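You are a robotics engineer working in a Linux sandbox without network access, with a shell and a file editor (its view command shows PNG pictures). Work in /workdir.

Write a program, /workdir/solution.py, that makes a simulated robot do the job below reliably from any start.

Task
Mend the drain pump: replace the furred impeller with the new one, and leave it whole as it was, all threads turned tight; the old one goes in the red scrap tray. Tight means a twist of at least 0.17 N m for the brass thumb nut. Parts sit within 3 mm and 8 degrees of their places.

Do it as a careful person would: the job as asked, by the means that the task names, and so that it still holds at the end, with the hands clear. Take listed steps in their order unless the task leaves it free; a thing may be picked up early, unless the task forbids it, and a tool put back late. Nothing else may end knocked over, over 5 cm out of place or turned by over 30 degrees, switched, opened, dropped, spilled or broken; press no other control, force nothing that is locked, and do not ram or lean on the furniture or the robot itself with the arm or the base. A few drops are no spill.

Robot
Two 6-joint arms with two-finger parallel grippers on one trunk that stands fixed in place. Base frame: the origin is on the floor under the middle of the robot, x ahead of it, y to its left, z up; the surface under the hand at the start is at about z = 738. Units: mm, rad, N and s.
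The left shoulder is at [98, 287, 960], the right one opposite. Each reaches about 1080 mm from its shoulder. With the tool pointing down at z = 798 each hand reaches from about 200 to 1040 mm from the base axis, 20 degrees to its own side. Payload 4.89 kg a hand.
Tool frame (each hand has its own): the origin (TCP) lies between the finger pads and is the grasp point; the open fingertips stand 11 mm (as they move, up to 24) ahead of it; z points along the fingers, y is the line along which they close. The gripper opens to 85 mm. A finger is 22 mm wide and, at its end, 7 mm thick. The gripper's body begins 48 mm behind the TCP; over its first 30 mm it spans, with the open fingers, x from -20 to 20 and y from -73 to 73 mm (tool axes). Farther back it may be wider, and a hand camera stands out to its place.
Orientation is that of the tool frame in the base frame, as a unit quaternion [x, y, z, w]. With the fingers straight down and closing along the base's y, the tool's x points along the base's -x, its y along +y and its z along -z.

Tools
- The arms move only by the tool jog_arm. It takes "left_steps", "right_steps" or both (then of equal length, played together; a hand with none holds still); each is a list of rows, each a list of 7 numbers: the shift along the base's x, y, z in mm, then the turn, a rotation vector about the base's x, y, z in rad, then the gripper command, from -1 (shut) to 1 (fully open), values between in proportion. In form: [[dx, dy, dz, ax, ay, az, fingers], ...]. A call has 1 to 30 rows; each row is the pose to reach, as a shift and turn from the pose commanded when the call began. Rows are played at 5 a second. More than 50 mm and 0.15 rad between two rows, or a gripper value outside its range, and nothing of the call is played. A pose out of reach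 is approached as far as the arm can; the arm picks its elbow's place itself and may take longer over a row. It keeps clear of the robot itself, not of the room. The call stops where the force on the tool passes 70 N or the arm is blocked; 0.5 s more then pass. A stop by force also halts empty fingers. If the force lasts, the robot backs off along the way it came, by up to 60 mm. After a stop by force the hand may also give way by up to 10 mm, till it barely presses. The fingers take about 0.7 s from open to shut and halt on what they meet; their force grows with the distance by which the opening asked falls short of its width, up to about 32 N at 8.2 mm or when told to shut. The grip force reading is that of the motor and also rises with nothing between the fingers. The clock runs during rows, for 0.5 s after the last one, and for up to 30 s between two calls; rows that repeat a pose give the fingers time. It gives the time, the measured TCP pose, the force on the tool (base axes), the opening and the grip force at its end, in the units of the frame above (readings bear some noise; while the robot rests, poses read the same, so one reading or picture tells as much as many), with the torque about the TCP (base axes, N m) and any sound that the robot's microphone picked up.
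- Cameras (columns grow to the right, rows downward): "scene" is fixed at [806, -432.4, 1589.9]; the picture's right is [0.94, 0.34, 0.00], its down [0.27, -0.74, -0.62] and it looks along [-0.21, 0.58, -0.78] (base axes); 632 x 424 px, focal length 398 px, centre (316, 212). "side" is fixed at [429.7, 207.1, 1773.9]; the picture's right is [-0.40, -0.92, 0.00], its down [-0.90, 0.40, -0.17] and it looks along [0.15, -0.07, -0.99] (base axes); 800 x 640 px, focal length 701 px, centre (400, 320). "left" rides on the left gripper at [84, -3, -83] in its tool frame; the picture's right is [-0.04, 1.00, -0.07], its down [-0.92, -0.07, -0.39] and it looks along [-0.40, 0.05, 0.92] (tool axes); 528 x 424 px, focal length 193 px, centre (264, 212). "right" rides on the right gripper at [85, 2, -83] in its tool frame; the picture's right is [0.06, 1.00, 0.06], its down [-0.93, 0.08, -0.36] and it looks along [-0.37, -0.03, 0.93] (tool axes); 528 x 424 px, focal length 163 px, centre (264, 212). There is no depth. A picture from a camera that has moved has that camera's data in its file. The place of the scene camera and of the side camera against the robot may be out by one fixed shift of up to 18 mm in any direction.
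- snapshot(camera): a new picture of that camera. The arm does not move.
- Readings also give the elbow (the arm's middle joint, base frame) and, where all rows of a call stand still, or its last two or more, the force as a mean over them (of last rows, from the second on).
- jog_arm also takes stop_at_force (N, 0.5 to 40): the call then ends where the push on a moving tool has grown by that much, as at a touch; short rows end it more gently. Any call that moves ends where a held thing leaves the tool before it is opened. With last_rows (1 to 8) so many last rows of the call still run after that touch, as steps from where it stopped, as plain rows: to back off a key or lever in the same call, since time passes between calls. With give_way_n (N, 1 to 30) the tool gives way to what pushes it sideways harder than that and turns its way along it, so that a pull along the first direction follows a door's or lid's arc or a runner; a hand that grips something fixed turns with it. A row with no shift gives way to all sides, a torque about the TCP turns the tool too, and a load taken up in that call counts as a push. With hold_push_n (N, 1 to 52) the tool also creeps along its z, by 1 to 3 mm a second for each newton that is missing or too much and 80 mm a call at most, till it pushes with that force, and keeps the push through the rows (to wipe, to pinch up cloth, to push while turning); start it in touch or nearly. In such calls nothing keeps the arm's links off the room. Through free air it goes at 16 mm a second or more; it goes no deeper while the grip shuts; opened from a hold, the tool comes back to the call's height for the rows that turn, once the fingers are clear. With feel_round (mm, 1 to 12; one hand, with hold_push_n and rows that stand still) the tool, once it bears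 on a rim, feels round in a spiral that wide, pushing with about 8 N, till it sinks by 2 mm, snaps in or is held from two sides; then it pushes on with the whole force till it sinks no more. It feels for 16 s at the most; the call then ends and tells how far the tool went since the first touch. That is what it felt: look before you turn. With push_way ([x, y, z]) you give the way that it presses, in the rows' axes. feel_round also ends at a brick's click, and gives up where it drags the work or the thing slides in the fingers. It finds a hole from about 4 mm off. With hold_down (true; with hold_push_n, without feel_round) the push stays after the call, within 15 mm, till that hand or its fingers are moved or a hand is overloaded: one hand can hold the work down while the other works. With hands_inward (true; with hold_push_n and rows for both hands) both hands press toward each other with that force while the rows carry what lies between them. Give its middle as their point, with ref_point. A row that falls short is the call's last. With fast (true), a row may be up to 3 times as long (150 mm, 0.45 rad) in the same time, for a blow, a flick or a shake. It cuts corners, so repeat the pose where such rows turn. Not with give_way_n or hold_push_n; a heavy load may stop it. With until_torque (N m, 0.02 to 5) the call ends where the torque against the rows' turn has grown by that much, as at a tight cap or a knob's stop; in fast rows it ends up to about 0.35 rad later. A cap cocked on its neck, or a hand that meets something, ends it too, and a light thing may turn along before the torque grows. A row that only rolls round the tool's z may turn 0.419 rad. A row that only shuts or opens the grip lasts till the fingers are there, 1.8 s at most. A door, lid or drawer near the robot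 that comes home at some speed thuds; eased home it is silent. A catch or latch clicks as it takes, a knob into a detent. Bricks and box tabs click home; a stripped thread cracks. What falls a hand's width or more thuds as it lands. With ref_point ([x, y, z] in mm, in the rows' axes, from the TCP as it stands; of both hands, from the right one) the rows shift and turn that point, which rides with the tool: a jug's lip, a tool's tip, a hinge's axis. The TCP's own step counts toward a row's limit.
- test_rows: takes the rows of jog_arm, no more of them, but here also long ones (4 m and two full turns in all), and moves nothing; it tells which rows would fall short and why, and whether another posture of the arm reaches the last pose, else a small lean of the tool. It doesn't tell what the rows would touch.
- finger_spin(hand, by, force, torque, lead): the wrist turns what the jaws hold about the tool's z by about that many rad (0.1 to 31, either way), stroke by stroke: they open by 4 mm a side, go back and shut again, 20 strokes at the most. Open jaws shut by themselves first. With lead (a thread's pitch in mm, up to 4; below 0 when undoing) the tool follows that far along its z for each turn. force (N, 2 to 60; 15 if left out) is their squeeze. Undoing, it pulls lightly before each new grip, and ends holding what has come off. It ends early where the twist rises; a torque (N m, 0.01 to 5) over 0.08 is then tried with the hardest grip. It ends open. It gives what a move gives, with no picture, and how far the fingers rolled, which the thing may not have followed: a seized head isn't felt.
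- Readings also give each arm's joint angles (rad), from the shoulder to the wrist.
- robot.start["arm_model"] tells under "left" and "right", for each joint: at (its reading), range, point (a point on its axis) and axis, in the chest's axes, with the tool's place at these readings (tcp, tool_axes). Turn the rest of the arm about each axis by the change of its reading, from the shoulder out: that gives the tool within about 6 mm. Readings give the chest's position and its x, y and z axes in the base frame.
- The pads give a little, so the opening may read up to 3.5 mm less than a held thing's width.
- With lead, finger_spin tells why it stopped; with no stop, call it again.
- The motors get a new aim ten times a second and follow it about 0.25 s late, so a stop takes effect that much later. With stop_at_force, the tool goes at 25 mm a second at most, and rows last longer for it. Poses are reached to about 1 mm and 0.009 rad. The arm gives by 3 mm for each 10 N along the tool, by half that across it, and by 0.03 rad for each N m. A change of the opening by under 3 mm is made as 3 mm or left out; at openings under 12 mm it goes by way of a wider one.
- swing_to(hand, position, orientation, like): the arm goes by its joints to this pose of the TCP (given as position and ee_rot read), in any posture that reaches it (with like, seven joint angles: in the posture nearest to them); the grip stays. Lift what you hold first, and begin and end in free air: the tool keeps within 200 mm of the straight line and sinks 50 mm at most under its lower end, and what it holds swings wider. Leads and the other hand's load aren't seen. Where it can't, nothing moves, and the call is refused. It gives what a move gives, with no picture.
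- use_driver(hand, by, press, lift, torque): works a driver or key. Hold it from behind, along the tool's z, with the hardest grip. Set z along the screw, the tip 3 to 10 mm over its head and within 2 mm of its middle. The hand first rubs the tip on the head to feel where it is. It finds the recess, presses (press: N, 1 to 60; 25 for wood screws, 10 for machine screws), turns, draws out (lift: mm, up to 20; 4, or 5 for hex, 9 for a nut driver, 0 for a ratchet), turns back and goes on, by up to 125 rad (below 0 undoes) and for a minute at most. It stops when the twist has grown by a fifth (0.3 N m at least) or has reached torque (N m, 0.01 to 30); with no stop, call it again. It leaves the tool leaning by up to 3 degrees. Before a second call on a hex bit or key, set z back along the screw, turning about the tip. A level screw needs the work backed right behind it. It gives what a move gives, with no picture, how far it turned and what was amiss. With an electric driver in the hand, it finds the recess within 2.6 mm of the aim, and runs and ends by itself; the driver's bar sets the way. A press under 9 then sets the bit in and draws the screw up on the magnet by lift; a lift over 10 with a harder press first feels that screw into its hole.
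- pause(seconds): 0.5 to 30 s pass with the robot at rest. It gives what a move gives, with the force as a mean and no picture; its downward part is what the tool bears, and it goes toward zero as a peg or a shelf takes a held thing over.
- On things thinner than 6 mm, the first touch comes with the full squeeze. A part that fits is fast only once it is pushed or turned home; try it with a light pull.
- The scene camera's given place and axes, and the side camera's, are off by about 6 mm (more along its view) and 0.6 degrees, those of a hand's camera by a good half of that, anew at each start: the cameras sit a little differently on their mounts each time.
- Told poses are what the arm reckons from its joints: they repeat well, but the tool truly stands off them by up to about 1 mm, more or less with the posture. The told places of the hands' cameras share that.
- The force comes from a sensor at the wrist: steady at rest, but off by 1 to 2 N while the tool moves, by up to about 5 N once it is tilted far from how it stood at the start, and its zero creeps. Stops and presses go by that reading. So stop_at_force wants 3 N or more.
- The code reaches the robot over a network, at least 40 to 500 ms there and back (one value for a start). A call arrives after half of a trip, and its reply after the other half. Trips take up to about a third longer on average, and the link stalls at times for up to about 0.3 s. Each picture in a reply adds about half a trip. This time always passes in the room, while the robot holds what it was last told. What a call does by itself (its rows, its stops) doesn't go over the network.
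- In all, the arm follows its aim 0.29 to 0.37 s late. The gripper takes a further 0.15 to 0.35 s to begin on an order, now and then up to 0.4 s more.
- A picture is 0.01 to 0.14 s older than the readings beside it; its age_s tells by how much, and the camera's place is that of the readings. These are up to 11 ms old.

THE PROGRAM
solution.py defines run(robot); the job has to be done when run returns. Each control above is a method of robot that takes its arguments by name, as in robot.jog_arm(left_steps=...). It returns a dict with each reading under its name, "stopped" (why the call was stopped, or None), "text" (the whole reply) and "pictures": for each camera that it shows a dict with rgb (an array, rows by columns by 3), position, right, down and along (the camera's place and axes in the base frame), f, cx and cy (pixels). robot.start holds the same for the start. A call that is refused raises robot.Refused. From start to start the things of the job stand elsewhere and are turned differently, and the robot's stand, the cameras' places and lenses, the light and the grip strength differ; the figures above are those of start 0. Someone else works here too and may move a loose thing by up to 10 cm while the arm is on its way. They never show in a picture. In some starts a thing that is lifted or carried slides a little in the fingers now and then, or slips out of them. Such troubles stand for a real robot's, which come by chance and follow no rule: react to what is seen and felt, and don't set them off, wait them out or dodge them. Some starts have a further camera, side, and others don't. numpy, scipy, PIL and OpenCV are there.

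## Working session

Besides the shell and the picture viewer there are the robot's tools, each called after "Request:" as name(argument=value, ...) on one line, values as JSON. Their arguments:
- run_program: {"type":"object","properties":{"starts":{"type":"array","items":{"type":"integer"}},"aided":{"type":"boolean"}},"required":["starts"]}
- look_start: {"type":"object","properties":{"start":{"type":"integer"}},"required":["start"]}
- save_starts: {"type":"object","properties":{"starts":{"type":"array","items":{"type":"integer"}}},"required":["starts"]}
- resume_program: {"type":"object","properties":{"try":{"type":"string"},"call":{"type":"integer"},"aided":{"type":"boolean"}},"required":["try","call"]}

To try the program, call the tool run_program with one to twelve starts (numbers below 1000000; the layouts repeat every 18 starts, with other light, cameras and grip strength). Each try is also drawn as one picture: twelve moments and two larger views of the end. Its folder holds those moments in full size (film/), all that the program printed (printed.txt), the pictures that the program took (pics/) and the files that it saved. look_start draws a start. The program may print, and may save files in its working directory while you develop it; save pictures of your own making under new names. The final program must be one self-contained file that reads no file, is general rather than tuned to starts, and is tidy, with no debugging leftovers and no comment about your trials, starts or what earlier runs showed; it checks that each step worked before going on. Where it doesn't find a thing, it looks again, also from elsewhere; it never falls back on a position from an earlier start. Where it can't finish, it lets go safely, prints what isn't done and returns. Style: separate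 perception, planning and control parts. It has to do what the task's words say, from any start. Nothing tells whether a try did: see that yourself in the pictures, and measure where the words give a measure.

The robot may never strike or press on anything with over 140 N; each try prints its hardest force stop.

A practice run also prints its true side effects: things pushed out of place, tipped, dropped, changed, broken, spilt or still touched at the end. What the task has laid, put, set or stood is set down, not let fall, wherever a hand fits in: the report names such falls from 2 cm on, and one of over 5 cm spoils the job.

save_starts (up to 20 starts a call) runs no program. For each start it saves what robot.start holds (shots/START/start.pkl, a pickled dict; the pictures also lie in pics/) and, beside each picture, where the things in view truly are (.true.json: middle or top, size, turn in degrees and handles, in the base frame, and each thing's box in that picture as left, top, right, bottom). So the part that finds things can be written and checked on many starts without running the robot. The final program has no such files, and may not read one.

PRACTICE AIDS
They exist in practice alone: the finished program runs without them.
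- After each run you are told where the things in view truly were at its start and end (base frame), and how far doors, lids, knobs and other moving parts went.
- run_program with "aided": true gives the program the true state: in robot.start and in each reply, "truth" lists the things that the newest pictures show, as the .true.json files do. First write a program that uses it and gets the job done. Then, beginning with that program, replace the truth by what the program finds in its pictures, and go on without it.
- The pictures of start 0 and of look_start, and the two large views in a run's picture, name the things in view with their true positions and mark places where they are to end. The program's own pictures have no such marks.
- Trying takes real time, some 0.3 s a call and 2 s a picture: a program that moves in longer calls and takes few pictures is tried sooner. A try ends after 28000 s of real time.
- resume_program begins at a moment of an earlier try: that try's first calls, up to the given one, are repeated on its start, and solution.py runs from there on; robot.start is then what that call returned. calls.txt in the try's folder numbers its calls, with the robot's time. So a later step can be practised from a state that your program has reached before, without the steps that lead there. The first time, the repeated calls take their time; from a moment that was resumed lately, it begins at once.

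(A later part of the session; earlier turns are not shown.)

```bash
cd /workdir/dev; cat src/c_perception.py
```

```text
# ======================================================================================
# Perception: colour spots suggest where a thing is; fitting its edges tells exactly.
# ======================================================================================

CALIBRATION_SLACK = (0.05, 4, 4, 0, 0.008, 0.008, 0.008)
NO_SHIFT = np.zeros((1, 3))


def sample(image, pixels):
    """Bilinear look-up at an array of pixel positions."""
    grid = (pixels.reshape(pixels.shape[0], -1, 2) - 0.5).astype(np.float32)
    values = cv2.remap(image, grid, None, cv2.INTER_LINEAR, borderMode=cv2.BORDER_REPLICATE)
    return values.reshape(pixels.shape[:-1] + image.shape[2:])


class View:
    """A picture with its camera.

    A hand camera also has its gripper, and the error of its told place: a shift in the
    tool's axes and a turn in its own, in one array that all its views share.
    """

    def __init__(self, picture, gripper=None, error=None):
        self.colours = np.log(np.asarray(picture["rgb"], np.float32) + 30)
        self.focal = picture["f"]
        self.centre = np.array([picture["cx"], picture["cy"]], float)
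        axes = np.column_stack([picture[name] for name in ("right", "down", "along")])
        self.told = Pose(picture["position"], Rotation.from_matrix(axes).as_matrix())
        self.gripper, self.error = gripper, error
        grey = self.colours.mean(axis=2, keepdims=True)
        self.vivid = cv2.GaussianBlur(grey + 2 * (self.colours - grey), (0, 0), 0.6)
        self.faint, self.directions = self._edge_directions()

    def _edge_directions(self):
        """The contrast of mere grain, and each clear edge's direction as a doubled angle."""
        dx, dy = (cv2.Scharr(self.vivid, cv2.CV_32F, i, 1 - i) / 32 for i in (1, 0))
        xx, yy, xy = (dx * dx).sum(axis=2), (dy * dy).sum(axis=2), (dx * dy).sum(axis=2)
        faint = max(0.03, 2 * float(np.sqrt(np.median(xx + yy))))
        return faint, np.dstack([xx - yy, 2 * xy]) / (xx + yy + faint ** 2)[..., None]

    @property
    def camera(self):
        if self.error is None:
            return self.told
        return Pose(self.told.p + self.gripper.pose.R @ self.error[:3],
                    self.told.R @ turn(self.error[3:]))

    def project(self, points):
        local = self.camera.inverse().apply(points)
        return self.centre + self.focal * local[..., :2] / np.maximum(local[..., 2:], 1.0)

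    def pixel_size(self, point):
        return length(point - self.camera.p) / self.focal

    def shows(self, points, blockers=()):
        pixels, eye = self.project(points), self.camera.p
        shown = np.all((pixels > 4) & (pixels < np.array(self.colours.shape[1::-1]) - 4), axis=1)
        for thing in list(blockers) + [self.gripper] * (self.gripper is not None):
            shown[shown] = ~thing.hides(points[shown], eye)
        return shown

    def edges_of(self, thing, blockers):
        """The indices, places and pictured normals of the thing's edge samples in sight."""
        points, tangents = thing.outline(self.camera.p)
        side_on = length(np.cross(tangents, unit(points - self.camera.p))) > 0.3
        seen = np.flatnonzero(side_on & self.shows(points, blockers))
        along = unit(self.project(points[seen] + tangents[seen]) - self.project(points[seen]))
        return seen, points[seen], along[:, ::-1] * (1, -1)

    def nearest_edges(self, pixels, normals, reach):
        """For each pixel the best edge within reach along its normal, and its weight."""
        steps = np.arange(-reach - 1, reach + 1.25, 0.5)
        lines = pixels[:, None] + steps[:, None] * normals[:, None]
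        aside = (normals[:, ::-1] * (1, -1))[:, None]
        profile = sum(sample(self.vivid, lines + k * aside) for k in (-0.8, 0, 0.8)) / 3
        slope = length(profile[:, 2:] - profile[:, :-2])
        before, here, after = slope[:, :-2], slope[:, 1:-1], slope[:, 2:]
        places = steps[2:-2] + 0.25 * (after - before) / np.maximum(2 * here - before - after, 1e-6)
        strength = (here >= before) * (here > after) * here
        best = np.arange(len(pixels)), np.argmax(strength * np.exp(-(steps[2:-2] / reach) ** 2), axis=1)
        weights = strength[best] ** 2 / (strength[best] ** 2 + (2 * self.faint) ** 2)
        return pixels + np.where(weights > 0, places[best], 0)[:, None] * normals, weights


def evidence(thing, view, blockers, shifts, directions):
    """For the thing's edge samples in a view: their weights, doubled normals and support.

    Samples that crowd together in the picture share their weight.
    """
    _, points, normals = view.edges_of(thing, [thing, *blockers])
    if not len(points):
        return np.zeros(0), np.zeros((0, 2)), np.zeros((len(shifts), 0))
    pictured = view.project(points) * view.pixel_size(thing.middle)
    weights = 1 / np.exp(-cdist(pictured, pictured, "sqeuclidean") / 2).sum(axis=1)
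    x, y = normals.T
    doubled = np.column_stack([x * x - y * y, 2 * x * y])
    found = sample(directions, view.project(points + shifts[:, None]))
    return weights, doubled, (found * doubled).sum(axis=2)


def agreement(thing, views, blockers=(), shifts=NO_SHIFT, blurred=None, wary=0.0):
    """How well the pictures' edges run along the thing's, up to 1, for each shift of it.

    wary discounts that share of the support which any one straight edge would give as well.
    """
    total, count = np.zeros(len(shifts)), 0.0
    for view, directions in zip(views, blurred or [view.directions for view in views]):
        weights, doubled, support = evidence(thing, view, blockers, shifts, directions)
        total += support @ weights - wary * length((support * weights) @ doubled)
        count += weights.sum()
    return total / max(count, 0.2 * len(thing.shape.points) * np.sqrt(len(views)))


def fit(slack, views, blockers=(), reaches=(3, 2, 1.5, 1.5), axes=np.eye(3), calibrate=False):
    """Move things until their edges lie on those in the views.

    slack maps each thing to how far off its pose may be: three shifts and three turns, in
    the given axes. With calibrate, the things' size and the camera's error are fitted too.
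    """
    things = list(slack)
    poses, middles = [t.pose for t in things], [t.middle for t in things]
    spread = np.concatenate([slack[t] for t in things] + [CALIBRATION_SLACK] * calibrate)
    size, error = things[0].size, np.copy(views[0].error)

    def apply(state):
        change = state * spread
        for i, thing in enumerate(things):
            shift, R = axes @ change[6 * i:6 * i + 3], turn(axes @ change[6 * i + 3:6 * i + 6])
            thing.pose = Pose(middles[i] + shift + R @ (poses[i].p - middles[i]), R @ poses[i].R)
            if calibrate:
                thing.size = size + change[-7]
        if calibrate:
            views[0].error[:] = error + change[-6:]

    def misses(state, matches):
        apply(state)
        return np.concatenate([
            ((view.project(thing.outline(view.camera.p)[0][seen]) - found) * normals).sum(axis=1)
            for view, thing, seen, normals, found, _ in matches])

    state, free = np.zeros(len(spread)), np.flatnonzero(spread)
    for reach in reaches:
        matches = []
        for view, thing in itertools.product(views, things):
            seen, points, normals = view.edges_of(thing, [*things, *blockers])
            if len(seen):
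                matches.append((view, thing, seen, normals,
                                *view.nearest_edges(view.project(points), normals, reach)))
        if not matches:
            break
        strength = np.concatenate([match[-1] for match in matches])
        miss = misses(state, matches)
        slopes = np.column_stack([(misses(state + nudge, matches) - miss) / 0.01
                                  for nudge in 0.01 * np.eye(len(spread))[free]])
        for _ in range(4):
            weighted = slopes.T * strength / (1 + (3 * miss / reach) ** 2)
            step = np.linalg.solve(weighted @ slopes + np.eye(len(free)),
                                   -weighted @ miss - state[free])
            state[free] += step
            miss = miss + slopes @ step
        apply(state)


def ground(centre, radius, cell):
    """A square grid of level points round the centre."""
    steps = np.arange(-round(radius / cell), round(radius / cell) + 1) * cell
    return centre + np.dstack([*np.meshgrid(steps, steps), np.zeros((len(steps),) * 2)])


def spots(thing, views, radius, count, blockers=()):
    """The likeliest places for the thing's middle: spots of its colour and width."""
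    cell = thing.shape.radius / 6
    grid = ground(thing.middle, radius + 12 * cell, cell)
    total, looks = np.zeros(grid.shape[:2]), np.zeros(grid.shape[:2])
    for view in views:
        smooth = cv2.GaussianBlur(view.colours, (0, 0), 1.0)
        tint = cv2.GaussianBlur(sample(smooth, view.project(grid)) @ thing.shape.colour, (0, 0), 2.2)
        around = [np.roll(tint, shift, (0, 1))
                  for shift in circle(0 * UP, 11, 8)[:, :2].round().astype(int)]
        shown = view.shows(grid.reshape(-1, 3), blockers).reshape(looks.shape)
        total += shown * np.sqrt(np.maximum(tint - np.sort(around, axis=0)[-2], 0))
        looks += shown
    merit = total / (looks + 0.5) * (apart(grid, thing.middle) <= radius)
    places = []
    while len(places) < count and merit.max() > 0:
        places.append(grid[np.unravel_index(merit.argmax(), merit.shape)])
        merit[apart(grid, places[-1]) < 1.5 * thing.shape.radius] = 0
    return places


def attitudes(shape, up=UP):
    """A thing's distinct rotations, closely spaced, in which this direction points up."""
    period, step = shape.period, 6 / apart(shape.points, 0).max()
    if apart(up, 0) > 0.01:
        period, step = 2 * np.pi, max(step, 0.25)
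    count = max(1, round(period / step))
    return [turn(yaw * UP) @ turn(-lean_towards(up)) for yaw in angles(count, period)]


def match(thing, views, places, rotations, slack, blockers=(), enough=1.0):
    """The best fit of a thing near these places, in these rotations: (agreement, pose)."""
    cell = max(1.0, slack[0] / 3)
    levels = np.array([-1, 0, 1]) * slack[2] if slack[2] > 3 else [0]
    shifts = np.vstack([ground(z * UP, 2 * slack[0], cell).reshape(-1, 3) for z in levels])
    blur = [max(0.7, 0.5 * cell / view.pixel_size(thing.middle)) for view in views]
    blurred = [cv2.GaussianBlur(v.directions, (0, 0), b) for v, b in zip(views, blur)]
    best = (0.0, thing.pose)
    for place in places:
        guesses = []
        for R in rotations:
            guess = thing.at(Pose(place - R @ UP * thing.size * thing.shape.height, R))
            merits = agreement(guess, views, blockers, shifts, blurred)
            guess.pose = guess.pose.shifted(shifts[merits.argmax()])
            guesses.append((merits.max(), guess))
        for _, guess in sorted(guesses, key=first)[-3:]:
            fit({guess: slack}, views, blockers, (round(2 + 2 * max(blur)), 3, 2, 1.5, 1.5))
            merit = agreement(guess, views, blockers)[0]
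            if merit > best[0]:
                best = (merit, guess.pose)
        if best[0] > enough:
            break
    return best


def clutter(views, grid, blockers):
    """How far the surface is from bare at each point of a grid: about 0 to 1, 1 if unseen."""
    worst, looks = np.zeros(grid.shape[:2]), np.zeros(grid.shape[:2])
    for view in views:
        shown = view.shows(grid.reshape(-1, 3), blockers).reshape(looks.shape)
        shown = cv2.erode(shown.astype(np.uint8), np.ones((7, 7), np.uint8))
        edges = length(cv2.GaussianBlur(view.directions, (0, 0), 2.0))
        worst = np.maximum(worst, shown * sample(edges, view.project(grid)))
        looks += shown
    return np.where(looks > 0, worst, 1.0)


class Scene:
    """What is known of the things, kept up to date from views."""

    LIKELY, FAIR, SURE, SHARP = 0.22, 0.35, 0.45, 0.6

    def __init__(self):
        self.motor = Thing("pump", MOTOR)
        self.housing = Thing("housing", HOUSING)
        self.nuts = [Thing("thumb nut", NUT) for _ in STUD_ANGLES]
        self.old = Thing("furred impeller", OLD_IMPELLER)
        self.new = Thing("new impeller", NEW_IMPELLER)
        self.tray = Thing("scrap tray", TRAY)
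        self.seats = {self.housing: HOUSING_SEAT * UP,
                      self.old: IMPELLER_SEAT * UP, self.new: IMPELLER_SEAT * UP}
        self.seats.update({nut: stud_place(i, NUT_SEAT) for i, nut in enumerate(self.nuts)})
        self.fitted = [self.old, self.housing, *self.nuts]
        self.fallen = set()
        self.held = None

    @property
    def floor(self):
        """The height of the board that the pump stands on."""
        return TABLE_Z + BOARD_THICKNESS if self.motor.pose is None else self.motor.pose.p[2]

    @property
    def skyline(self):
        return self.floor + (HOUSING_SEAT + HOUSING_TOP) * self.motor.size

    def others(self, *things):
        """All things with a known place, except these."""
        return [t for t in (self.motor, self.tray, *self.seats)
                if t.pose is not None and t not in things]

    def seat(self, part):
        return Pose(self.motor.point(self.seats[part]), self.motor.pose.R)

    def gap(self, part):
        """How far a part stands above its seat."""
        return part.pose.p[2] - self.seat(part).p[2]

    def outer_parts(self):
        """The parts on the pump that can be seen."""
        covered = (self.old, self.new) if self.housing in self.fitted else ()
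        return [part for part in self.fitted if part not in covered]

    def whole_pump(self):
        shape = MOTOR.joined(*((part.shape, self.seats[part]) for part in self.outer_parts()))
        return Thing("pump", shape, self.motor.pose, self.motor.size)

    def guess(self, thing, point):
        return thing.at(Pose(at_height(point, self.floor)))

    def put_pump(self, pose):
        """Take the pump, with its parts as they sit on it, to be at this pose."""
        before, self.motor.pose = self.motor.pose, pose
        for part in self.fitted:
            moved = self.seat(part) if before is None else pose @ before.inverse() @ part.pose
            part.pose = Pose(at_height(self.seat(part).p, moved.p[2]), moved.R)

    def sight_pump(self, views, centre, radius):
        """Find the pump roughly, its height included."""
        pump = self.guess(self.whole_pump(), centre)
        merit, pose = match(pump, views, spots(pump, views, radius, 3), attitudes(pump.shape),
                            (12, 12, 7, 0, 0, 0.1), enough=self.FAIR)
        if merit >= self.LIKELY:
            self.put_pump(pose)
        return merit >= self.LIKELY

    def calibrate(self, views):
        """Measure the parts' size and the hand camera's error on views of the closed pump."""
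        pump = self.whole_pump()
        fit({pump: (5, 5, 5, 0, 0, 0.05)}, views, reaches=(10, 8, 6, 4, 3, 2), calibrate=True)
        self.put_pump(pump.pose)
        self.resize(pump.size)
        for part in self.fitted:
            part.pose = self.seat(part)
        things = [self.motor, *self.outer_parts()]
        fit({thing: (1, 1, 2, 0, 0, 0.02) for thing in things}, views, calibrate=True)
        good = all(agreement(thing, views, things)[0] > self.SURE for thing in things)
        self.resize(self.motor.size if good else 1.0)
        views[0].error[:] *= good
        return good

    def resize(self, size):
        for part in (self.motor, *self.seats):
            part.size = size

    def track_pump(self, views, centre, radius):
        """Follow the pump and its parts; if it has been moved, search round the centre."""
        pump, blockers = self.whole_pump(), self.others(self.motor, *self.fitted)
        nearby = [turn(a * UP) @ pump.pose.R for a in np.linspace(-0.15, 0.15, 7)]
        merit, pose = match(pump, views, [pump.middle], nearby, (3, 3, 0, 0, 0, 0.05), blockers)
        if merit < self.SURE:
            places = [pump.middle, *spots(self.guess(pump, centre), views, radius, 3, blockers)]
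            merit, pose = match(pump, views, places, attitudes(pump.shape),
                                (12, 12, 0, 0, 0, 0.1), blockers)
        if merit < self.SURE:
            return False
        self.put_pump(pose)
        slack = {part: (1, 1, 1.5, 0, 0, 0.03) for part in self.outer_parts()}
        fit({self.motor: (1, 1, 0, 0, 0, 0.02), **slack}, views, blockers)
        return True

    def is_vacant(self, place, thing):
        """True unless a look-alike of the thing is known to be there."""
        return all(length(place - other.middle) > 1.3 * thing.shape.radius
                   for other in self.others(thing) if other.shape.radius == thing.shape.radius)

    def has_room(self, thing, pose):
        seen = thing.at(pose)
        return thing is self.tray or self.is_vacant(seen.middle, thing) and all(
            other.clearance(seen.corners) > -4 for other in self.others(thing))

    def doubt(self, thing, pose, views):
        """What speaks against a fallen thing's pose: little to go by, or no footing."""
        seen, blockers = thing.at(pose), self.others(thing)
        levels = self.floor + np.array([-BOARD_THICKNESS, 0, *(self.motor.size * PUMP_LEDGES)])
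        afloat = np.clip(abs(seen.lowest - levels).min() - 1, 0, 4)
        scant = agreement(seen, views, blockers) - agreement(seen, views, blockers, wary=0.5)
        return scant[0] + 0.04 * afloat

    def candidates(self, thing, views, centre, radius, ups=(UP,), rise=-4.0):
        """Fits of the thing to the spots at this height over the board, as (merit, pose).

        On the bench, busy surroundings count against a spot: the leaflet shows the parts too.
        """
        guess, blockers = thing.at(Pose(at_height(centre, self.floor + rise))), self.others(thing)
        off, extent = max(4.0, thing.shape.radius / 4), apart(thing.shape.corners, 0).max()
        grid, fits = ground(guess.pose.p, radius + extent + 50, 3.0), []
        busy = clutter(views, grid, blockers)
        places = [p for p in spots(guess, views, radius, 8, blockers) if self.is_vacant(p, thing)]
        for place, up in itertools.product(places[:5 if rise < 0 else 3], ups):
            around = busy[(abs(apart(grid, place) - extent - 30) < 18) & (busy < 1)]
            doubt = 2 * max(np.median(around) - 0.3, 0) if rise < 0 and len(around) else 0.0
            tilt = 0.15 * (apart(up, 0) > 0.01)
            merit, pose = match(guess, views, [place], attitudes(thing.shape, up),
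                                (off, off, 5, tilt, tilt, 0.15), blockers)
            doubt += self.doubt(thing, pose, views) if thing in self.fallen else 0.3 * tilt
            if self.has_room(thing, pose) and not 0.01 < pose.tilt < 0.25:
                fits.append((merit - doubt, pose))
        return fits

    def sightings(self, thing, views, centre, radius):
        """Where something like the thing shows from afar, the likeliest place first."""
        fits = sorted(self.candidates(thing, views, centre, radius), key=first, reverse=True)
        return [pose.p for merit, pose in fits if merit > (self.LIKELY + self.FAIR) / 2]

    def find(self, thing, views, centre, radius):
        """Find a loose thing within a radius of the centre.

        It stands or leans on the bench, unless it has fallen: then it may lie any way up,
        and on the pump as well.
        """
        rests, pump = thing.shape.rests(), self.motor.pose.p
        fits = [(0.0, None), *self.candidates(thing, views, centre, radius)]
        if thing in self.fallen:
            fits += self.candidates(thing, views, centre, radius, rests[1:])
            area = (centre, radius) if radius < 100 else (pump, 100)
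            for rise in self.motor.size * PUMP_LEDGES if apart(centre, pump) < radius + 100 else ():
                fits += self.candidates(thing, views, *area, rests, rise)
        elif thing is not self.tray and max(fits, key=first)[0] < self.SHARP:
            fits += self.candidates(thing, views, centre, radius, [up for up in rests[1:] if up[2] > 0.8])
        merit, pose = max(fits, key=first)
        if merit > self.FAIR:
            thing.pose = pose
        return merit > self.FAIR

    def pump_in_place(self, view):
        """True if this view shows the pump where it is taken to be."""
        blockers = self.others(self.motor, *self.fitted)
        nudges = ground(0 * UP, 3, 0.75).reshape(-1, 3)
        merits = agreement(self.whole_pump(), [view], blockers, nudges)
        return merits.max() > self.SURE and length(nudges[merits.argmax()]) < 1.2

    def confirm(self, thing, views):
        """Refine a thing's pose, provided that the newest view still shows it there."""
        guess, blockers = thing.at(thing.pose), self.others(thing)
        tilt = 0.1 if thing.pose.tilt > 0.1 else 0.0
        fit({guess: (1.5, 1.5, 2, tilt, tilt, 0.05)}, views, blockers, (4, 3, 2, 1.5, 1.5))
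        there = agreement(guess, views[-1:], blockers)[0] >= self.FAIR
        if there:
            thing.pose = guess.pose
        return there

    def see_held(self, view):
        """The pose of the held thing in this view from the hand, or None if it isn't seen.

        One view can't tell a slide across the pads from one along them; it takes the latter.
        """
        hand, thing = view.gripper.pose, self.held
        shifts = np.outer(np.arange(-12, 8.5, 0.5), hand.R @ UP)
        merits = agreement(thing, [view], (), shifts) - 0.01 * length(shifts)
        guess = thing.at(thing.pose.shifted(shifts[merits.argmax()]))
        fit({guess: (0, 0.3, 1, 0.01, 0.08, 0.03)}, [view], axes=hand.R)
        before, after = agreement(thing, [view])[0], agreement(guess, [view])[0]
        if max(before, after) < self.FAIR:
            return None
        return guess.pose if after > before + 0.15 else thing.pose
```

```bash
cd /workdir/dev; cat src/d_planning.py src/e_control.py
```

```text
# ======================================================================================
# Planning: what an arm can reach, how to take a thing, where to put it, where to hold.
# ======================================================================================

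WRIST_LIMIT = 2.8
TILT_LIMIT = 1.05


class Reach:
    """An arm's geometry: its upright first axis, with the tool set off to one side."""

    TOOL, SET_OFF, WRIST_LINK, STRETCH, JOINT_RADIUS = 242.0, 133.0, 100.0, 803.0, 62.0

    def __init__(self, base):
        self.base = np.asarray(base, float)
        self.side = np.sign(self.base[1])

    def neutral_yaw(self, point):
        """The hand's yaw over this point with the wrist in the middle of its range."""
        skew = np.arcsin(min(1.0, self.SET_OFF / apart(point, self.base)))
        return bearing(point - self.base) + self.side * skew

    def wrist(self, pose):
        return wrap(pose.yaw - self.neutral_yaw(pose.apply(self.TOOL * UP)))

    def over(self, point, wrist=0.0):
        """The upright hand at this point, with this wrist angle."""
        return Pose.facing(point, self.neutral_yaw(point) + wrist)

    def joints(self, pose):
        """Where the three wrist joints are, from the forearm out."""
        last = pose.apply(self.TOOL * UP)
        across = heading(self.neutral_yaw(last) + np.pi / 2)
        middle = last + self.WRIST_LINK * unit(np.cross(pose.R @ UP, across))
        return np.array([middle + self.side * self.SET_OFF * across, middle, last])

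    def excess(self, pose):
        """How far a pose of the hand lies beyond reach; negative if it is within it."""
        return length(self.joints(pose)[0] - self.base) - self.STRETCH

    def inward(self, point):
        return unit((self.base - point) * FLAT)

    def drawn_in(self, pose):
        """The pose, moved towards the arm as far as needed to reach it."""
        while self.excess(pose) > 0:
            pose = pose.shifted(3 * self.inward(pose.p))
        return pose

    def leant(self, pose, pivot, lift):
        """The pose, leant about a pivot as far as needed to reach it from lift above."""
        R = turn(0.02 * np.cross(UP, self.inward(pivot)))
        while self.excess(pose.shifted(lift * UP)) > 0 and pose.tilt <= TILT_LIMIT:
            pose = Pose(pivot + R @ (pose.p - pivot), R @ pose.R)
        return pose

    def allows(self, pose):
        """True if the hand can come down to this pose, with the wrist high and on the near side."""
        return (pose.tilt <= TILT_LIMIT and pose.R[0, 2] < 0.35
                and abs(self.wrist(pose)) <= WRIST_LIMIT - 0.3 * pose.tilt
                and self.excess(pose.shifted(40 * UP)) <= 0
                and self.joints(pose)[:, 2].min() > pose.p[2] + self.JOINT_RADIUS)


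class Hold:
    """How a part is pinched: its width there, and the height of the fingertips on it.

    A rough hold takes it round its widest part, which will do to stand it up.
    """

    def __init__(self, part, rough=False):
        k, self.rough = part.size, rough
        if part.shape is NUT:
            width, self.tips, spare = NUT_WIDTH, NUT_TOP * k - 8.5, 8.5
        elif part.shape is HOUSING and rough:
            width, self.tips, spare = 2 * HOUSING_RADIUS, 10.0, 14.0
        elif part.shape is HOUSING:
            width, self.tips, spare = 2 * INLET_RADIUS, HOUSING_TOP * k - 16.0, 17.0
        elif rough:
            width, self.tips, spare = 2 * DISC_RADIUS, -2.0, 13.0
        else:
            width, self.tips, spare = 2 * HUB_RADIUS, VANE_TOP * k + 1.8, 13.0
        self.width, self.opening = width * k, width * k + spare
        self.pinch = (self.tips + 5.0) * UP

    def grasp(self, twist=0.0, pitch=0.0):
        """The hand's pose in the part's frame; a pitch tips it about the line of the pinch."""
        R = turn(twist * UP) @ turn((0, pitch, 0))
        return Pose(self.pinch + R @ UP * (fingertip_reach(0) - 5.0), R)

    def is_true(self, in_hand):
        """True if a part at this pose in the hand's frame sits straight and as deep as meant."""
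        off = in_hand.apply(self.pinch) - self.grasp().inverse().apply(self.pinch)
        return not self.rough and in_hand.tilt < 0.12 and length(off) < 3


def room_for(reach, hand, obstacles):
    """The least distance from the obstacles to the hand or the wrist behind it."""
    points, joints = hand.corners, reach.joints(hand.pose)
    near = [thing for thing in obstacles if apart(thing.pose.p, hand.pose.p) < 300]
    return min([thing.clearance(joints) - reach.JOINT_RADIUS for thing in obstacles]
               + [min(thing.clearance(points), hand.clearance(thing.corners)) for thing in near])


def plan_grasp(reach, part, obstacles, failed, goal=None):
    """A hold on a part and the hand's pose for it, as nearly along the part's axis as can be.

    Poses like those that have failed are passed over. goal is where the part is to go.
    """
    twists, floor = bearing(UP @ part.pose.R) + angles(24), part.lowest + 1.5
    for hold in (Hold(part), Hold(part, rough=True)):
        opened, shut = (Thing("hand", hand_shape(width)) for width in (hold.opening, hold.width))
        for pitch in np.arange(0, 2.7, 0.1):
            options = []
            for twist, way in itertools.product(twists, (1, -1) if pitch else (1,)):
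                grasp = hold.grasp(twist, way * pitch)
                lift = max(0.0, floor - shut.at(part.pose @ grasp).lowest)
                pose = (part.pose @ grasp).shifted(lift * UP)
                slope, hand = abs(pose.R[2, 1]), opened.at(pose)
                if (lift > 12 or slope > (0.15 if lift else 0.5) or not reach.allows(pose)
                        or any(pose.is_near(other, 15, 0.5) for other in failed)
                        or hand.clearance(part.corners) < 1):
                    continue
                wrist = max(abs(reach.wrist(at @ grasp)) for at in (part.pose, goal or part.pose))
                room = room_for(reach, hand, obstacles)
                if room > 2 + 5 * pose.tilt:
                    options.append((wrist + 4 * slope + 2 * pose.R[2, 0] - min(room, 30) / 10, pose))
            if options:
                return hold, min(options, key=first)[1]
    raise Setback(f"the hand can't get at the {part.name}")


def plan_set_down(reach, start, part, hold, point, obstacles):
    """The pose of the hand that has its part on a point, as nearly upright as can be."""
    in_hand, hand = start.inverse() @ part.pose, Thing("hand", hand_shape(hold.width))
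    for tilt in np.linspace(TILT_LIMIT - 0.01, 0, 6):
        options = []
        for yaw in angles(24):
            upright = Pose.facing(point, yaw) @ in_hand.inverse()
            pose = Pose.facing(point, upright.yaw, unit(upright.lean) * min(upright.tilt, tilt))
            pose = reach.leant(pose.shifted(point - part.at(pose @ in_hand).middle), point, 80)
            pose = pose.shifted((point[2] - min(part.at(pose @ in_hand).lowest, hand.at(pose).lowest)) * UP)
            room = room_for(reach, hand.at(pose.shifted(5 * UP)), obstacles)
            if reach.allows(pose) and room > 2 + 5 * pose.tilt:
                roll = abs(reach.wrist(pose) - np.clip(reach.wrist(start), -1.6, 1.6))
                options.append((roll - min(room, 40) / 10 - 2 * reach.side * pose.R[1, 2], pose))
        if options:
            return min(options, key=first)[1]
    raise Setback(f"the hand has no room to set the {part.name} down")


def plan_parking(reach, scene, part, wish, margin, views):
    """A bare spot for a part near the wished place, out of the other hand's way."""
    cell, radius = 3.0, part.size * apart(part.shape.corners, 0).max()
    grid, others = ground(wish, 240, cell), scene.others(part)
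    across = 2 * round((radius + 22) / cell) + 1
    patch = cv2.getStructuringElement(cv2.MORPH_ELLIPSE, (across, across))
    cost = 5 * np.maximum(cv2.dilate(clutter(views, grid, others), patch), 0.2)
    cost += apart(grid, wish) / 120 + 2 * ((grid[..., 1] - scene.motor.pose.p[1]) * reach.side < 0)
    cost += np.maximum(apart(grid, reach.base) - reach.STRETCH, 0) / 20
    for thing in others:
        room = apart(grid, thing.pose.p) - apart(thing.corners, thing.pose.p).max() - radius
        cost += np.maximum(margin - room, 0) / 5
    return grid[np.unravel_index(cost.argmin(), cost.shape)]


def slanted(point, way, slant, twist):
    """A pose at a point, whose wrist leans over towards a bearing."""
    return Pose.facing(point, way + twist, slant * heading(way + np.pi / 2))


def plan_corner_hold(reach, motor):
    """Shut fingertips on a corner of the base, which keep the pump from turning.

    Gives (pose, opening).
    """
    corners = motor.point(box((-65, 65), (-48, 48), (BASE_TOP,)))
    point = min(corners, key=lambda corner: apart(corner, reach.base))
    outward = bearing(point - motor.pose.p)
    way = outward + np.clip(wrap(bearing(reach.inward(point)) - outward), -0.7, 0.7)
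    pose = slanted(point, way, 0.87, reach.side * np.pi / 2)
    return pose @ Pose((0, 7 * np.sign(pose.R[2, 1]), fingertip_reach(0))), 0.0


def plan_straddle(reach, motor):
    """Fingertips on the plate at both sides of the impeller, which keep the pump from lifting.

    They come in from over a stud, as there is no room between two. Gives (pose, opening).
    """
    easy = bearing(reach.inward(motor.pose.p)) - 0.45 * reach.side
    off = wrap(motor.pose.yaw + STUD_ANGLES[0] - easy, 2 * np.pi / len(STUD_ANGLES))
    way = easy + off - np.clip(off, -0.15, 0.15)
    opening = 2 * DISC_RADIUS * motor.size + 11
    pose = slanted(motor.point(PLATE_TOP * UP) + 14 * heading(way), way, 1.0, np.pi)
    return pose @ Pose((11, 0, fingertip_reach(opening))), opening

# ======================================================================================
# Control
# ======================================================================================

TURNED_OVER = np.diag([-1.0, 1.0, -1.0])


class Arm:
    """One arm. Its aim is the pose of the hand last commanded, which rows count from."""

    ROWS, STEP, TURN_STEP, ROLL_STEP = 30, 35.0, 0.135, 0.41

    def __init__(self, robot, side):
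        start = robot.start
        self.robot, self.side, self.reply = robot, side, start
        first_axis = np.array(start["arm_model"][side]["point"][0], float)
        self.reach = Reach(start["chest position"] + first_axis @ np.array(start["chest axes"]))
        self.camera_error = np.zeros(6)
        self.aim = self.pose
        self.fingers = 1.0
        self.zero = 0.0, 0.0

    def read(self, name):
        return np.array(self.reply[f"{self.side}_{name}"], float)

    @property
    def pose(self):
        return Pose(self.read("position"),
                    Rotation.from_quat(self.read("ee_rot")).as_matrix() @ TURNED_OVER)

    @property
    def opening(self):
        return float(self.read("opening"))

    @property
    def push(self):
        """The upward force on the tool since it was last tared."""
        return self.read("contact_force")[2] - self.zero[0]

    @property
    def twist(self):
        """The torque on the tool about the vertical; tightening makes it rise."""
        return self.read("torque")[2] - self.zero[1]

    def tare(self):
        self.zero = self.read("contact_force")[2], self.read("torque")[2]

    def view_from(self, reply):
        gripper = Thing("gripper", gripper_shape(self.opening), self.pose)
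        return View(reply["pictures"][self.side], gripper, self.camera_error)

    def look(self):
        return self.view_from(self.robot.snapshot(camera=self.side))

    def play(self, poses, **options):
        """Go through the poses, a row each. True if the call was stopped on the way."""
        for begin in range(0, len(poses), self.ROWS):
            part, rows, turned = poses[begin:begin + self.ROWS], [], np.zeros(3)
            for pose in part:
                short = turn_vector(pose.R @ self.aim.R.T)
                turned = min((short, short - 2 * np.pi * unit(short)), key=lambda v: length(v - turned))
                rows.append([*map(float, pose.p - self.aim.p), *map(float, turned), self.fingers])
            self.reply = self.robot.jog_arm(**{f"{self.side}_steps": rows}, **options)
            stopped = bool(self.reply["stopped"])
            if stopped and "row's line" in self.reply["text"]:
                way = unit(part[-1].p - self.aim.p)
                self.aim = self.aim.shifted(way * ((self.pose.p - self.aim.p) @ way))
            elif stopped or "hold_push_n" in options:
                self.aim = self.pose
            else:
                self.aim = part[-1]
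            if stopped:
                return True
        return False

    def stretch(self, start, end, step=STEP):
        """The rows from one pose to another, turning the way that the wrist allows."""
        def unwound(pose):
            return self.reach.neutral_yaw(pose.apply(Reach.TOOL * UP)) + self.reach.wrist(pose)

        shift, lean, yaw = end.p - start.p, end.lean - start.lean, unwound(end) - unwound(start)
        rolling = length(shift) < 0.9 and max(start.tilt, end.tilt) < 0.02
        count = int(max(length(shift) / step, np.hypot(yaw, length(lean))
                        / (self.ROLL_STEP if rolling else self.TURN_STEP))) + 1
        return [Pose.facing(start.p + t * shift, start.yaw + t * yaw, start.lean + t * lean)
                for t in np.linspace(0, 1, count + 1)[1:]]

    def go(self, *waypoints, opening=None, step=STEP):
        """Move through free air, and make sure of getting there."""
        if opening is not None:
            self.ask_opening(opening)
        poses, goal, force = [], waypoints[-1], self.read("contact_force")
        for start, end in zip((self.aim, *waypoints), waypoints):
            poses += self.stretch(start, end, step) + [end]
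        for _ in range(2):
            if self.play(poses):
                break
            if self.pose.is_near(goal, 2.5, 0.025):
                return
            self.aim = self.pose
            if length(self.read("contact_force")) > length(force) + 8:
                break
            poses = self.stretch(self.aim, goal, step) + [goal]
        raise Setback(f"the {self.side} hand did not get where it was sent")

    def shift(self, shift, step=2.0):
        """A short, slow move that may press or pull on something."""
        end = self.aim.shifted(shift)
        return self.play(self.stretch(self.aim, end, step) + [end, end])

    def feel(self, shift, step=1.5, force=4.0):
        """Move until something is touched. True if it was."""
        return self.play(self.stretch(self.aim, self.aim.shifted(shift), step), stop_at_force=force)

    def hold_down(self, force):
        """Press straight down, and keep pressing while the other hand works."""
        self.play([self.aim] * 10, hold_push_n=force, push_way=[0, 0, -1], hold_down=True)

    def lift_off(self):
        """End a hold-down."""
        self.shift((8 + max(self.push, 0) / 1.6) * UP, step=5)
        self.aim = self.pose

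    def relax(self):
        """Stop pressing or pulling, without moving."""
        self.shift((self.pose.p[2] - self.aim.p[2]) * UP, step=3)

    def press(self, force):
        """Sink until the hand presses this hard. True if it does."""
        for _ in range(10):
            missing = force - self.push
            if missing < 0.15 * force:
                return True
            self.shift(-np.clip(missing / 3, 1, 4) * UP)
        return False

    def roll_to(self, wrist, rise=0.0, **options):
        end = self.reach.over(self.aim.p + rise * UP, wrist)
        return self.play(self.stretch(self.aim, end), **options)

    def rest(self):
        self.play([self.aim] * 2)

    def ask_opening(self, opening):
        self.fingers = float(np.clip(opening / 42.5 - 1, -1, 1))

    def open_to(self, opening):
        self.ask_opening(opening)
        self.play([self.aim])

    def shut_on(self, width):
        """Shut the fingers. True if they have met something about this wide."""
        self.tare()
        self.open_to(0)
        return self.holds(width)

    def holds(self, width):
        return -4.5 < self.opening - width < 3.5
```

```bash
cd /workdir/dev; sed -n 1,360p src/f_job.py
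```

```text
# ======================================================================================
# The job
# ======================================================================================

TIGHT = 0.17
BENCH_MIDDLE = np.array([680.0, 0.0, 0.0])
BENCH_RADIUS = 560.0
LOOKOUTS = np.array([(680, -60, 0), (680, 220, 0), (560, 480, 0), (460, 120, 0)], float)
HIGH_UP = 140.0
BOTH_SIDES = (-1.0, 1.0)
ALL_ROUND = (-2.2, -0.75, 0.75, 2.2)


class Handling:
    """Looking for things, taking them and putting them down, with one hand helping the other."""

    def __init__(self, robot):
        self.robot, self.scene = robot, Scene()
        self.hand, self.helper = Arm(robot, "left"), Arm(robot, "right")
        self.hold = self.in_hand = None
        self.failed_grasps = []
        self.steadying = False
        self.pump_views = []

    # ----- getting about

    def cruise_height(self):
        hang = fingertip_reach(0)
        if self.scene.held:
            hang = max(hang, -self.scene.held.at(self.in_hand).lowest)
        return self.scene.skyline + 14 + hang

    def go(self, *waypoints, **options):
        try:
            self.hand.go(*waypoints, **options)
        finally:
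            self.check_hold()

    def travel(self, goal, opening=None):
        """Take the hand up, across and down to a pose."""
        hand, reach = self.hand, self.hand.reach
        height = max(self.cruise_height() + 30 * max(hand.aim.tilt, goal.tilt), goal.p[2])
        up = reach.drawn_in(Pose(at_height(hand.aim.p, max(height, hand.aim.p[2])), hand.aim.R))
        across = reach.drawn_in(Pose(at_height(goal.p, height), goal.R))
        if up.p[2] > hand.aim.p[2] + 1:
            self.go(up, step=25)
        route = [across]
        if max(up.tilt, across.tilt) < 0.02 and abs(reach.wrist(across) - reach.wrist(up)) > 1.2:
            route.insert(0, reach.over(up.p, reach.wrist(across)))
        if length(goal.p - across.p) > 0.01:
            route.append(goal)
        self.go(*route, opening=opening)

    def withdraw(self, arm):
        """Take an empty hand up and to its own side."""
        rest = arm.reach.over(at_height(arm.reach.base + (360, 130 * arm.reach.side, 0), 1090))
        lifted = Pose(at_height(arm.aim.p, max(arm.aim.p[2], self.scene.skyline + 90)), arm.aim.R)
        arm.go(arm.reach.drawn_in(lifted), rest)

    # ----- looking

    def look_around(self, point, wrists=BOTH_SIDES, above=0.0):
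        """Views from over a point, with the camera swung to its different sides."""
        reach, views = self.hand.reach, []
        place = reach.drawn_in(Pose(at_height(point, self.cruise_height() + above))).p
        for wrist in sorted(wrists, reverse=bool(reach.wrist(self.hand.aim) > 0)):
            move = self.go if views else self.travel
            move(reach.over(place, wrist), opening=None if self.scene.held else 70)
            views.append(self.look())
        return views

    def look(self):
        view = self.hand.look()
        if self.scene.held:
            for corners in self.scene.held.at(self.in_hand).pieces():
                view.gripper.shape.solid(corners)
        return view

    def overviews(self, near):
        """Views from high over the bench, place after place, beginning near a point."""
        for place in sorted(LOOKOUTS * (1, self.hand.reach.side, 1), key=lambda p: apart(p, near)):
            yield place, self.look_around(place, above=HIGH_UP)

    def likely_places(self, thing):
        """Where to look for a thing, and how far round.

        That is where it last was, then wherever something is like it, then on the pump.
        """
        scene = self.scene
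        if thing.pose is not None:
            yield thing.pose.p, 160
        self.stop_steadying()
        for lookout, views in self.overviews(BENCH_MIDDLE if thing.pose is None else thing.pose.p):
            for place in scene.sightings(thing, views, lookout, 330):
                if apart(place, self.helper.pose.p) > 200:
                    yield place, 50
        yield scene.motor.pose.p, 130

    def look_closely(self, part):
        """Views of a part from all round, and from low down if it lies clear of the pump."""
        scene = self.scene
        self.stop_steadying()
        clear = apart(part.middle, scene.motor.pose.p) > 140
        above = max(part.corners[:, 2].max() + 10 - scene.skyline, -70.0) if clear else 0.0
        return self.look_around(part.middle, ALL_ROUND, above)

    def locate(self, thing):
        """Find a loose thing and measure it from right above. Gives the views."""
        scene = self.scene
        for place, radius in self.likely_places(thing):
            views = self.look_around(place)
            if not scene.find(thing, views, place, radius):
                continue
            if thing in scene.fallen:
                views = self.look_closely(thing)
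            elif apart(thing.middle, place) > 40:
                views = self.look_around(thing.middle)
            else:
                return views
            if scene.find(thing, views, thing.middle, 30):
                return views
        if thing is not scene.tray:
            scene.fallen.add(thing)
        raise Setback(f"the {thing.name} can't be found")

    def locate_pump(self):
        motor, above = self.scene.motor, 0.0
        for _ in range(4):
            place = motor.pose.p
            self.pump_views = self.look_around(place, above=above)
            found = self.scene.track_pump(self.pump_views, place, 160 + above)
            if found and not above and apart(motor.pose.p, place) < 40:
                return
            above = 0.0 if found else HIGH_UP
        raise Setback("the pump can't be found")

    def touch(self, top, opening):
        """Feel with the fingertips for the height of a top that has been seen."""
        hand, tips = self.hand, fingertip_reach(0)
        self.travel(hand.reach.over(top + (tips + 12) * UP), opening)
        touched = hand.feel(-24 * UP, step=1, force=5)
        height = hand.pose.p[2] - tips
        hand.go(hand.aim.shifted(12 * UP))
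        if not touched or abs(height - top[2]) > 10:
            raise Setback("the pump is not where it was seen")
        return height

    # ----- holding

    def take(self, part):
        """Note that the shut fingers now carry this part."""
        self.scene.held, self.in_hand = part, self.hand.pose.inverse() @ part.pose
        self.in_hand.p[1] -= self.in_hand.apply(self.hold.pinch)[1]
        self.scene.fallen.discard(part)
        if part in self.scene.fitted:
            self.scene.fitted.remove(part)

    def check_hold(self):
        """Keep the held part's pose up to date, and notice if it has gone."""
        part = self.scene.held
        if part:
            part.pose = self.hand.pose @ self.in_hand
            if self.hand.opening < 0.3 * self.hold.width:
                self.scene.held = None
                self.scene.fallen.add(part)
                part.pose = self.scene.guess(part, part.pose.p).pose
                raise Setback(f"the {part.name} slipped out of the fingers")

    def check_grasp(self, view=None):
        """Look how the part sits in the fingers. True if it sits straight and deep enough."""
        seen = self.scene.see_held(view or self.hand.look())
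        if seen is None:
            return False
        self.scene.held.pose, self.in_hand = seen, self.hand.pose.inverse() @ seen
        return self.hold.is_true(self.in_hand)

    def reach_for(self, part, grasp, views, hold=None):
        """Bring the open fingers round a part, with a last look on the way, and shut them."""
        hand, self.hold = self.hand, hold or Hold(part)
        offset = grasp.p - part.middle
        self.travel(grasp @ Pose(25 * UP), self.hold.opening)
        if not self.scene.confirm(part, [*views, self.look()]):
            raise Setback(f"the {part.name} is no longer where it was seen")
        grasp = Pose(part.middle + offset, grasp.R)
        hand.go(grasp @ Pose(22 * UP))
        if hand.feel(grasp.p - hand.aim.p, step=3, force=5) and length(grasp.p - hand.pose.p) > 2.5:
            raise Setback(f"the fingers met something on their way to the {part.name}")
        hand.rest()
        if not hand.shut_on(self.hold.width):
            raise Setback(f"the fingers missed the {part.name}")

    def pick_up(self, part, views, goal=None):
        scene, hand = self.scene, self.hand
        if apart(part.middle, self.helper.pose.p) < 180:
            self.stop_steadying()
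        hold, grasp = plan_grasp(hand.reach, part, scene.others(part), self.failed_grasps, goal)
        try:
            self.reach_for(part, grasp, views, hold)
        except Setback:
            self.failed_grasps.append(grasp)
            scene.fallen.add(part)
            raise
        self.failed_grasps.clear()
        self.take(part)
        self.go(hand.aim.shifted(25 * UP), step=10)

    def fetch(self, part, goal=None):
        """End with a loose part sitting straight in the fingers, taking it anew if need be."""
        for _ in range(6):
            if self.scene.held is not part:
                self.pick_up(part, self.locate(part), goal)
            if self.check_grasp():
                return
            self.park()
        raise Setback(f"the {part.name} won't sit straight in the fingers")

    def put_aside(self, part):
        """End with a loose part standing upright on the bench, clear of the pump."""
        for _ in range(6):
            if self.scene.held is not part:
                views = self.locate(part)
                if part.pose.tilt < 0.15 and apart(part.middle, self.scene.motor.pose.p) > 130:
                    return
                self.pick_up(part, views)
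            self.park()
        raise Setback(f"the {part.name} won't stand on the bench")

    def release(self):
        """Open the fingers a little and draw them off the part."""
        self.scene.held = None
        self.hand.open_to(max(self.hold.opening if self.hold else 0, self.hand.opening + 8))
        self.hand.go(self.hand.aim @ Pose(25 * UP), step=10)

    def lower(self, depth, step=1.5):
        """Lower the held part by so much, or until it touches. True on a touch."""
        touched = self.hand.feel(-depth * UP, step)
        self.check_hold()
        return touched

    def set_down(self, point):
        part, hand = self.scene.held, self.hand
        goal = plan_set_down(hand.reach, hand.pose, part, self.hold, point, self.scene.others(part))
        self.travel(goal.shifted(45 * UP))
        if self.lower(33, step=5):
            raise Setback(f"something lies where the {part.name} was to go")
        if not self.lower(20 + BOARD_THICKNESS):
            raise Setback(f"there is nothing under the {part.name} to set it on")
        if not self.hold.is_true(self.in_hand):
            self.scene.fallen.add(part)
        self.release()

    def bare_spot(self, part, margin=35.0):
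        scene, reach = self.scene, self.hand.reach
        wish = scene.motor.pose.p + (-30, 190 * reach.side, 0)
        return plan_parking(reach, scene, part, wish, margin, self.look_around(wish))

    def park(self):
        """Set the held part down where it has room to topple."""
        self.set_down(self.bare_spot(self.scene.held, margin=60.0))

    # ----- the helping hand

    def steady(self, plan, force):
        """Hold the pump down with the other hand."""
        helper, self.steadying = self.helper, True
        pose, opening = plan(helper.reach, self.scene.motor)
        helper.go((pose @ Pose(110 * UP)).shifted(70 * UP), (pose @ Pose(30 * UP)).shifted(10 * UP),
                  opening=opening)
        blocked = helper.feel(pose.p + 5 * UP - helper.aim.p, step=5, force=8)
        helper.tare()
        if blocked or not helper.feel(-14 * UP, force=5):
            raise Setback("the other hand did not meet the pump where it was seen")
        helper.hold_down(force)
        if helper.push < force / 2:
            raise Setback("the other hand could not hold the pump down")

    def stop_steadying(self):
        if self.steadying:
            self.helper.lift_off()
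            self.helper.go(self.helper.aim @ Pose(90 * UP))
            self.withdraw(self.helper)
            self.steadying = False


class Repair(Handling):
    """The steps of the job. Each looks afresh, so that it can be taken again after a setback."""

    def __init__(self, robot):
        super().__init__(robot)
        self.pump_shift = np.zeros(3)
        self.rim = None

    def steps(self):
        nuts = list(enumerate(self.scene.nuts, 1))
        return [("find the pump", self.survey),
                ("measure the pump's height", self.touch_pump),
                ("find the scrap tray", self.locate, self.scene.tray),
                ("find the new impeller", self.locate, self.scene.new),
                ("bring the pump within reach", self.draw_pump_in),
                *((f"take off thumb nut {i}", self.take_off, n, self.unscrew) for i, n in nuts),
                ("take off the housing", self.take_off, self.scene.housing, self.lift_housing),
                ("put the furred impeller in the scrap tray", self.scrap_old),
                ("fit the new impeller", self.fit_new),
                ("refit the housing", self.fit_housing),
                *((f"start thumb nut {i}", self.start_nut, n) for i, n in nuts),
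                *((f"screw down thumb nut {i}", self.run_down, n) for i, n in nuts),
                ("tighten the thumb nuts", self.tighten),
                ("put the pump back in its place", self.return_pump),
                ("check the work", self.inspect)]

    # ----- getting ready

    def survey(self):
        scene, start = self.scene, self.robot.start
        given = [self.hand.view_from(start), self.helper.view_from(start),
                 View(start["pictures"]["scene"])]
        self.withdraw(self.helper)
        for place, views in itertools.chain([(BENCH_MIDDLE, given)], self.overviews(BENCH_MIDDLE)):
            if not scene.sight_pump(views, place, BENCH_RADIUS):
                continue
            centre = scene.motor.pose.p
            if apart(centre, self.helper.reach.base) < apart(centre, self.hand.reach.base) - 80:
                self.hand, self.helper = self.helper, self.hand
                self.withdraw(self.helper)
            high = self.look_around(centre, (-0.8, 0.8), above=100)
            if not scene.sight_pump(high, centre, 160):
                continue
            self.pump_views = self.look_around(scene.motor.pose.p, ALL_ROUND, above=10)
            if scene.calibrate(high + self.pump_views):
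                return
        raise Setback("the pump can't be found")

    def touch_rim(self):
        """The height of the fitted housing's inlet, as felt."""
        housing = self.scene.housing
        return self.touch(housing.point(HOUSING_TOP * UP), 19 * housing.size)

    def touch_pump(self):
        """Make seen heights and felt ones agree."""
        scene = self.scene
        self.locate_pump()
        error = self.touch_rim() - scene.housing.point(HOUSING_TOP * UP)[2]
        self.hand.camera_error[2] += error
        scene.put_pump(scene.motor.pose.shifted(error * UP))
        self.locate_pump()

    def carry_pump(self, shift):
        """Move the closed pump by its inlet, barely off the board."""
        scene, hand = self.scene, self.hand
        self.stop_steadying()
        self.locate_pump()
        before = scene.motor.pose.p
        grip = scene.housing.pose.p + Hold(scene.housing).grasp().p
        self.reach_for(scene.housing, hand.reach.over(grip), self.pump_views)
        if not (hand.shift(10 * UP) or hand.shift(shift, step=5)):
            hand.shift(-10 * UP)
        self.release()
        scene.put_pump(scene.motor.pose.shifted((hand.pose.p - grip) * FLAT))
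        self.locate_pump()
        self.pump_shift += scene.motor.pose.p - before
```

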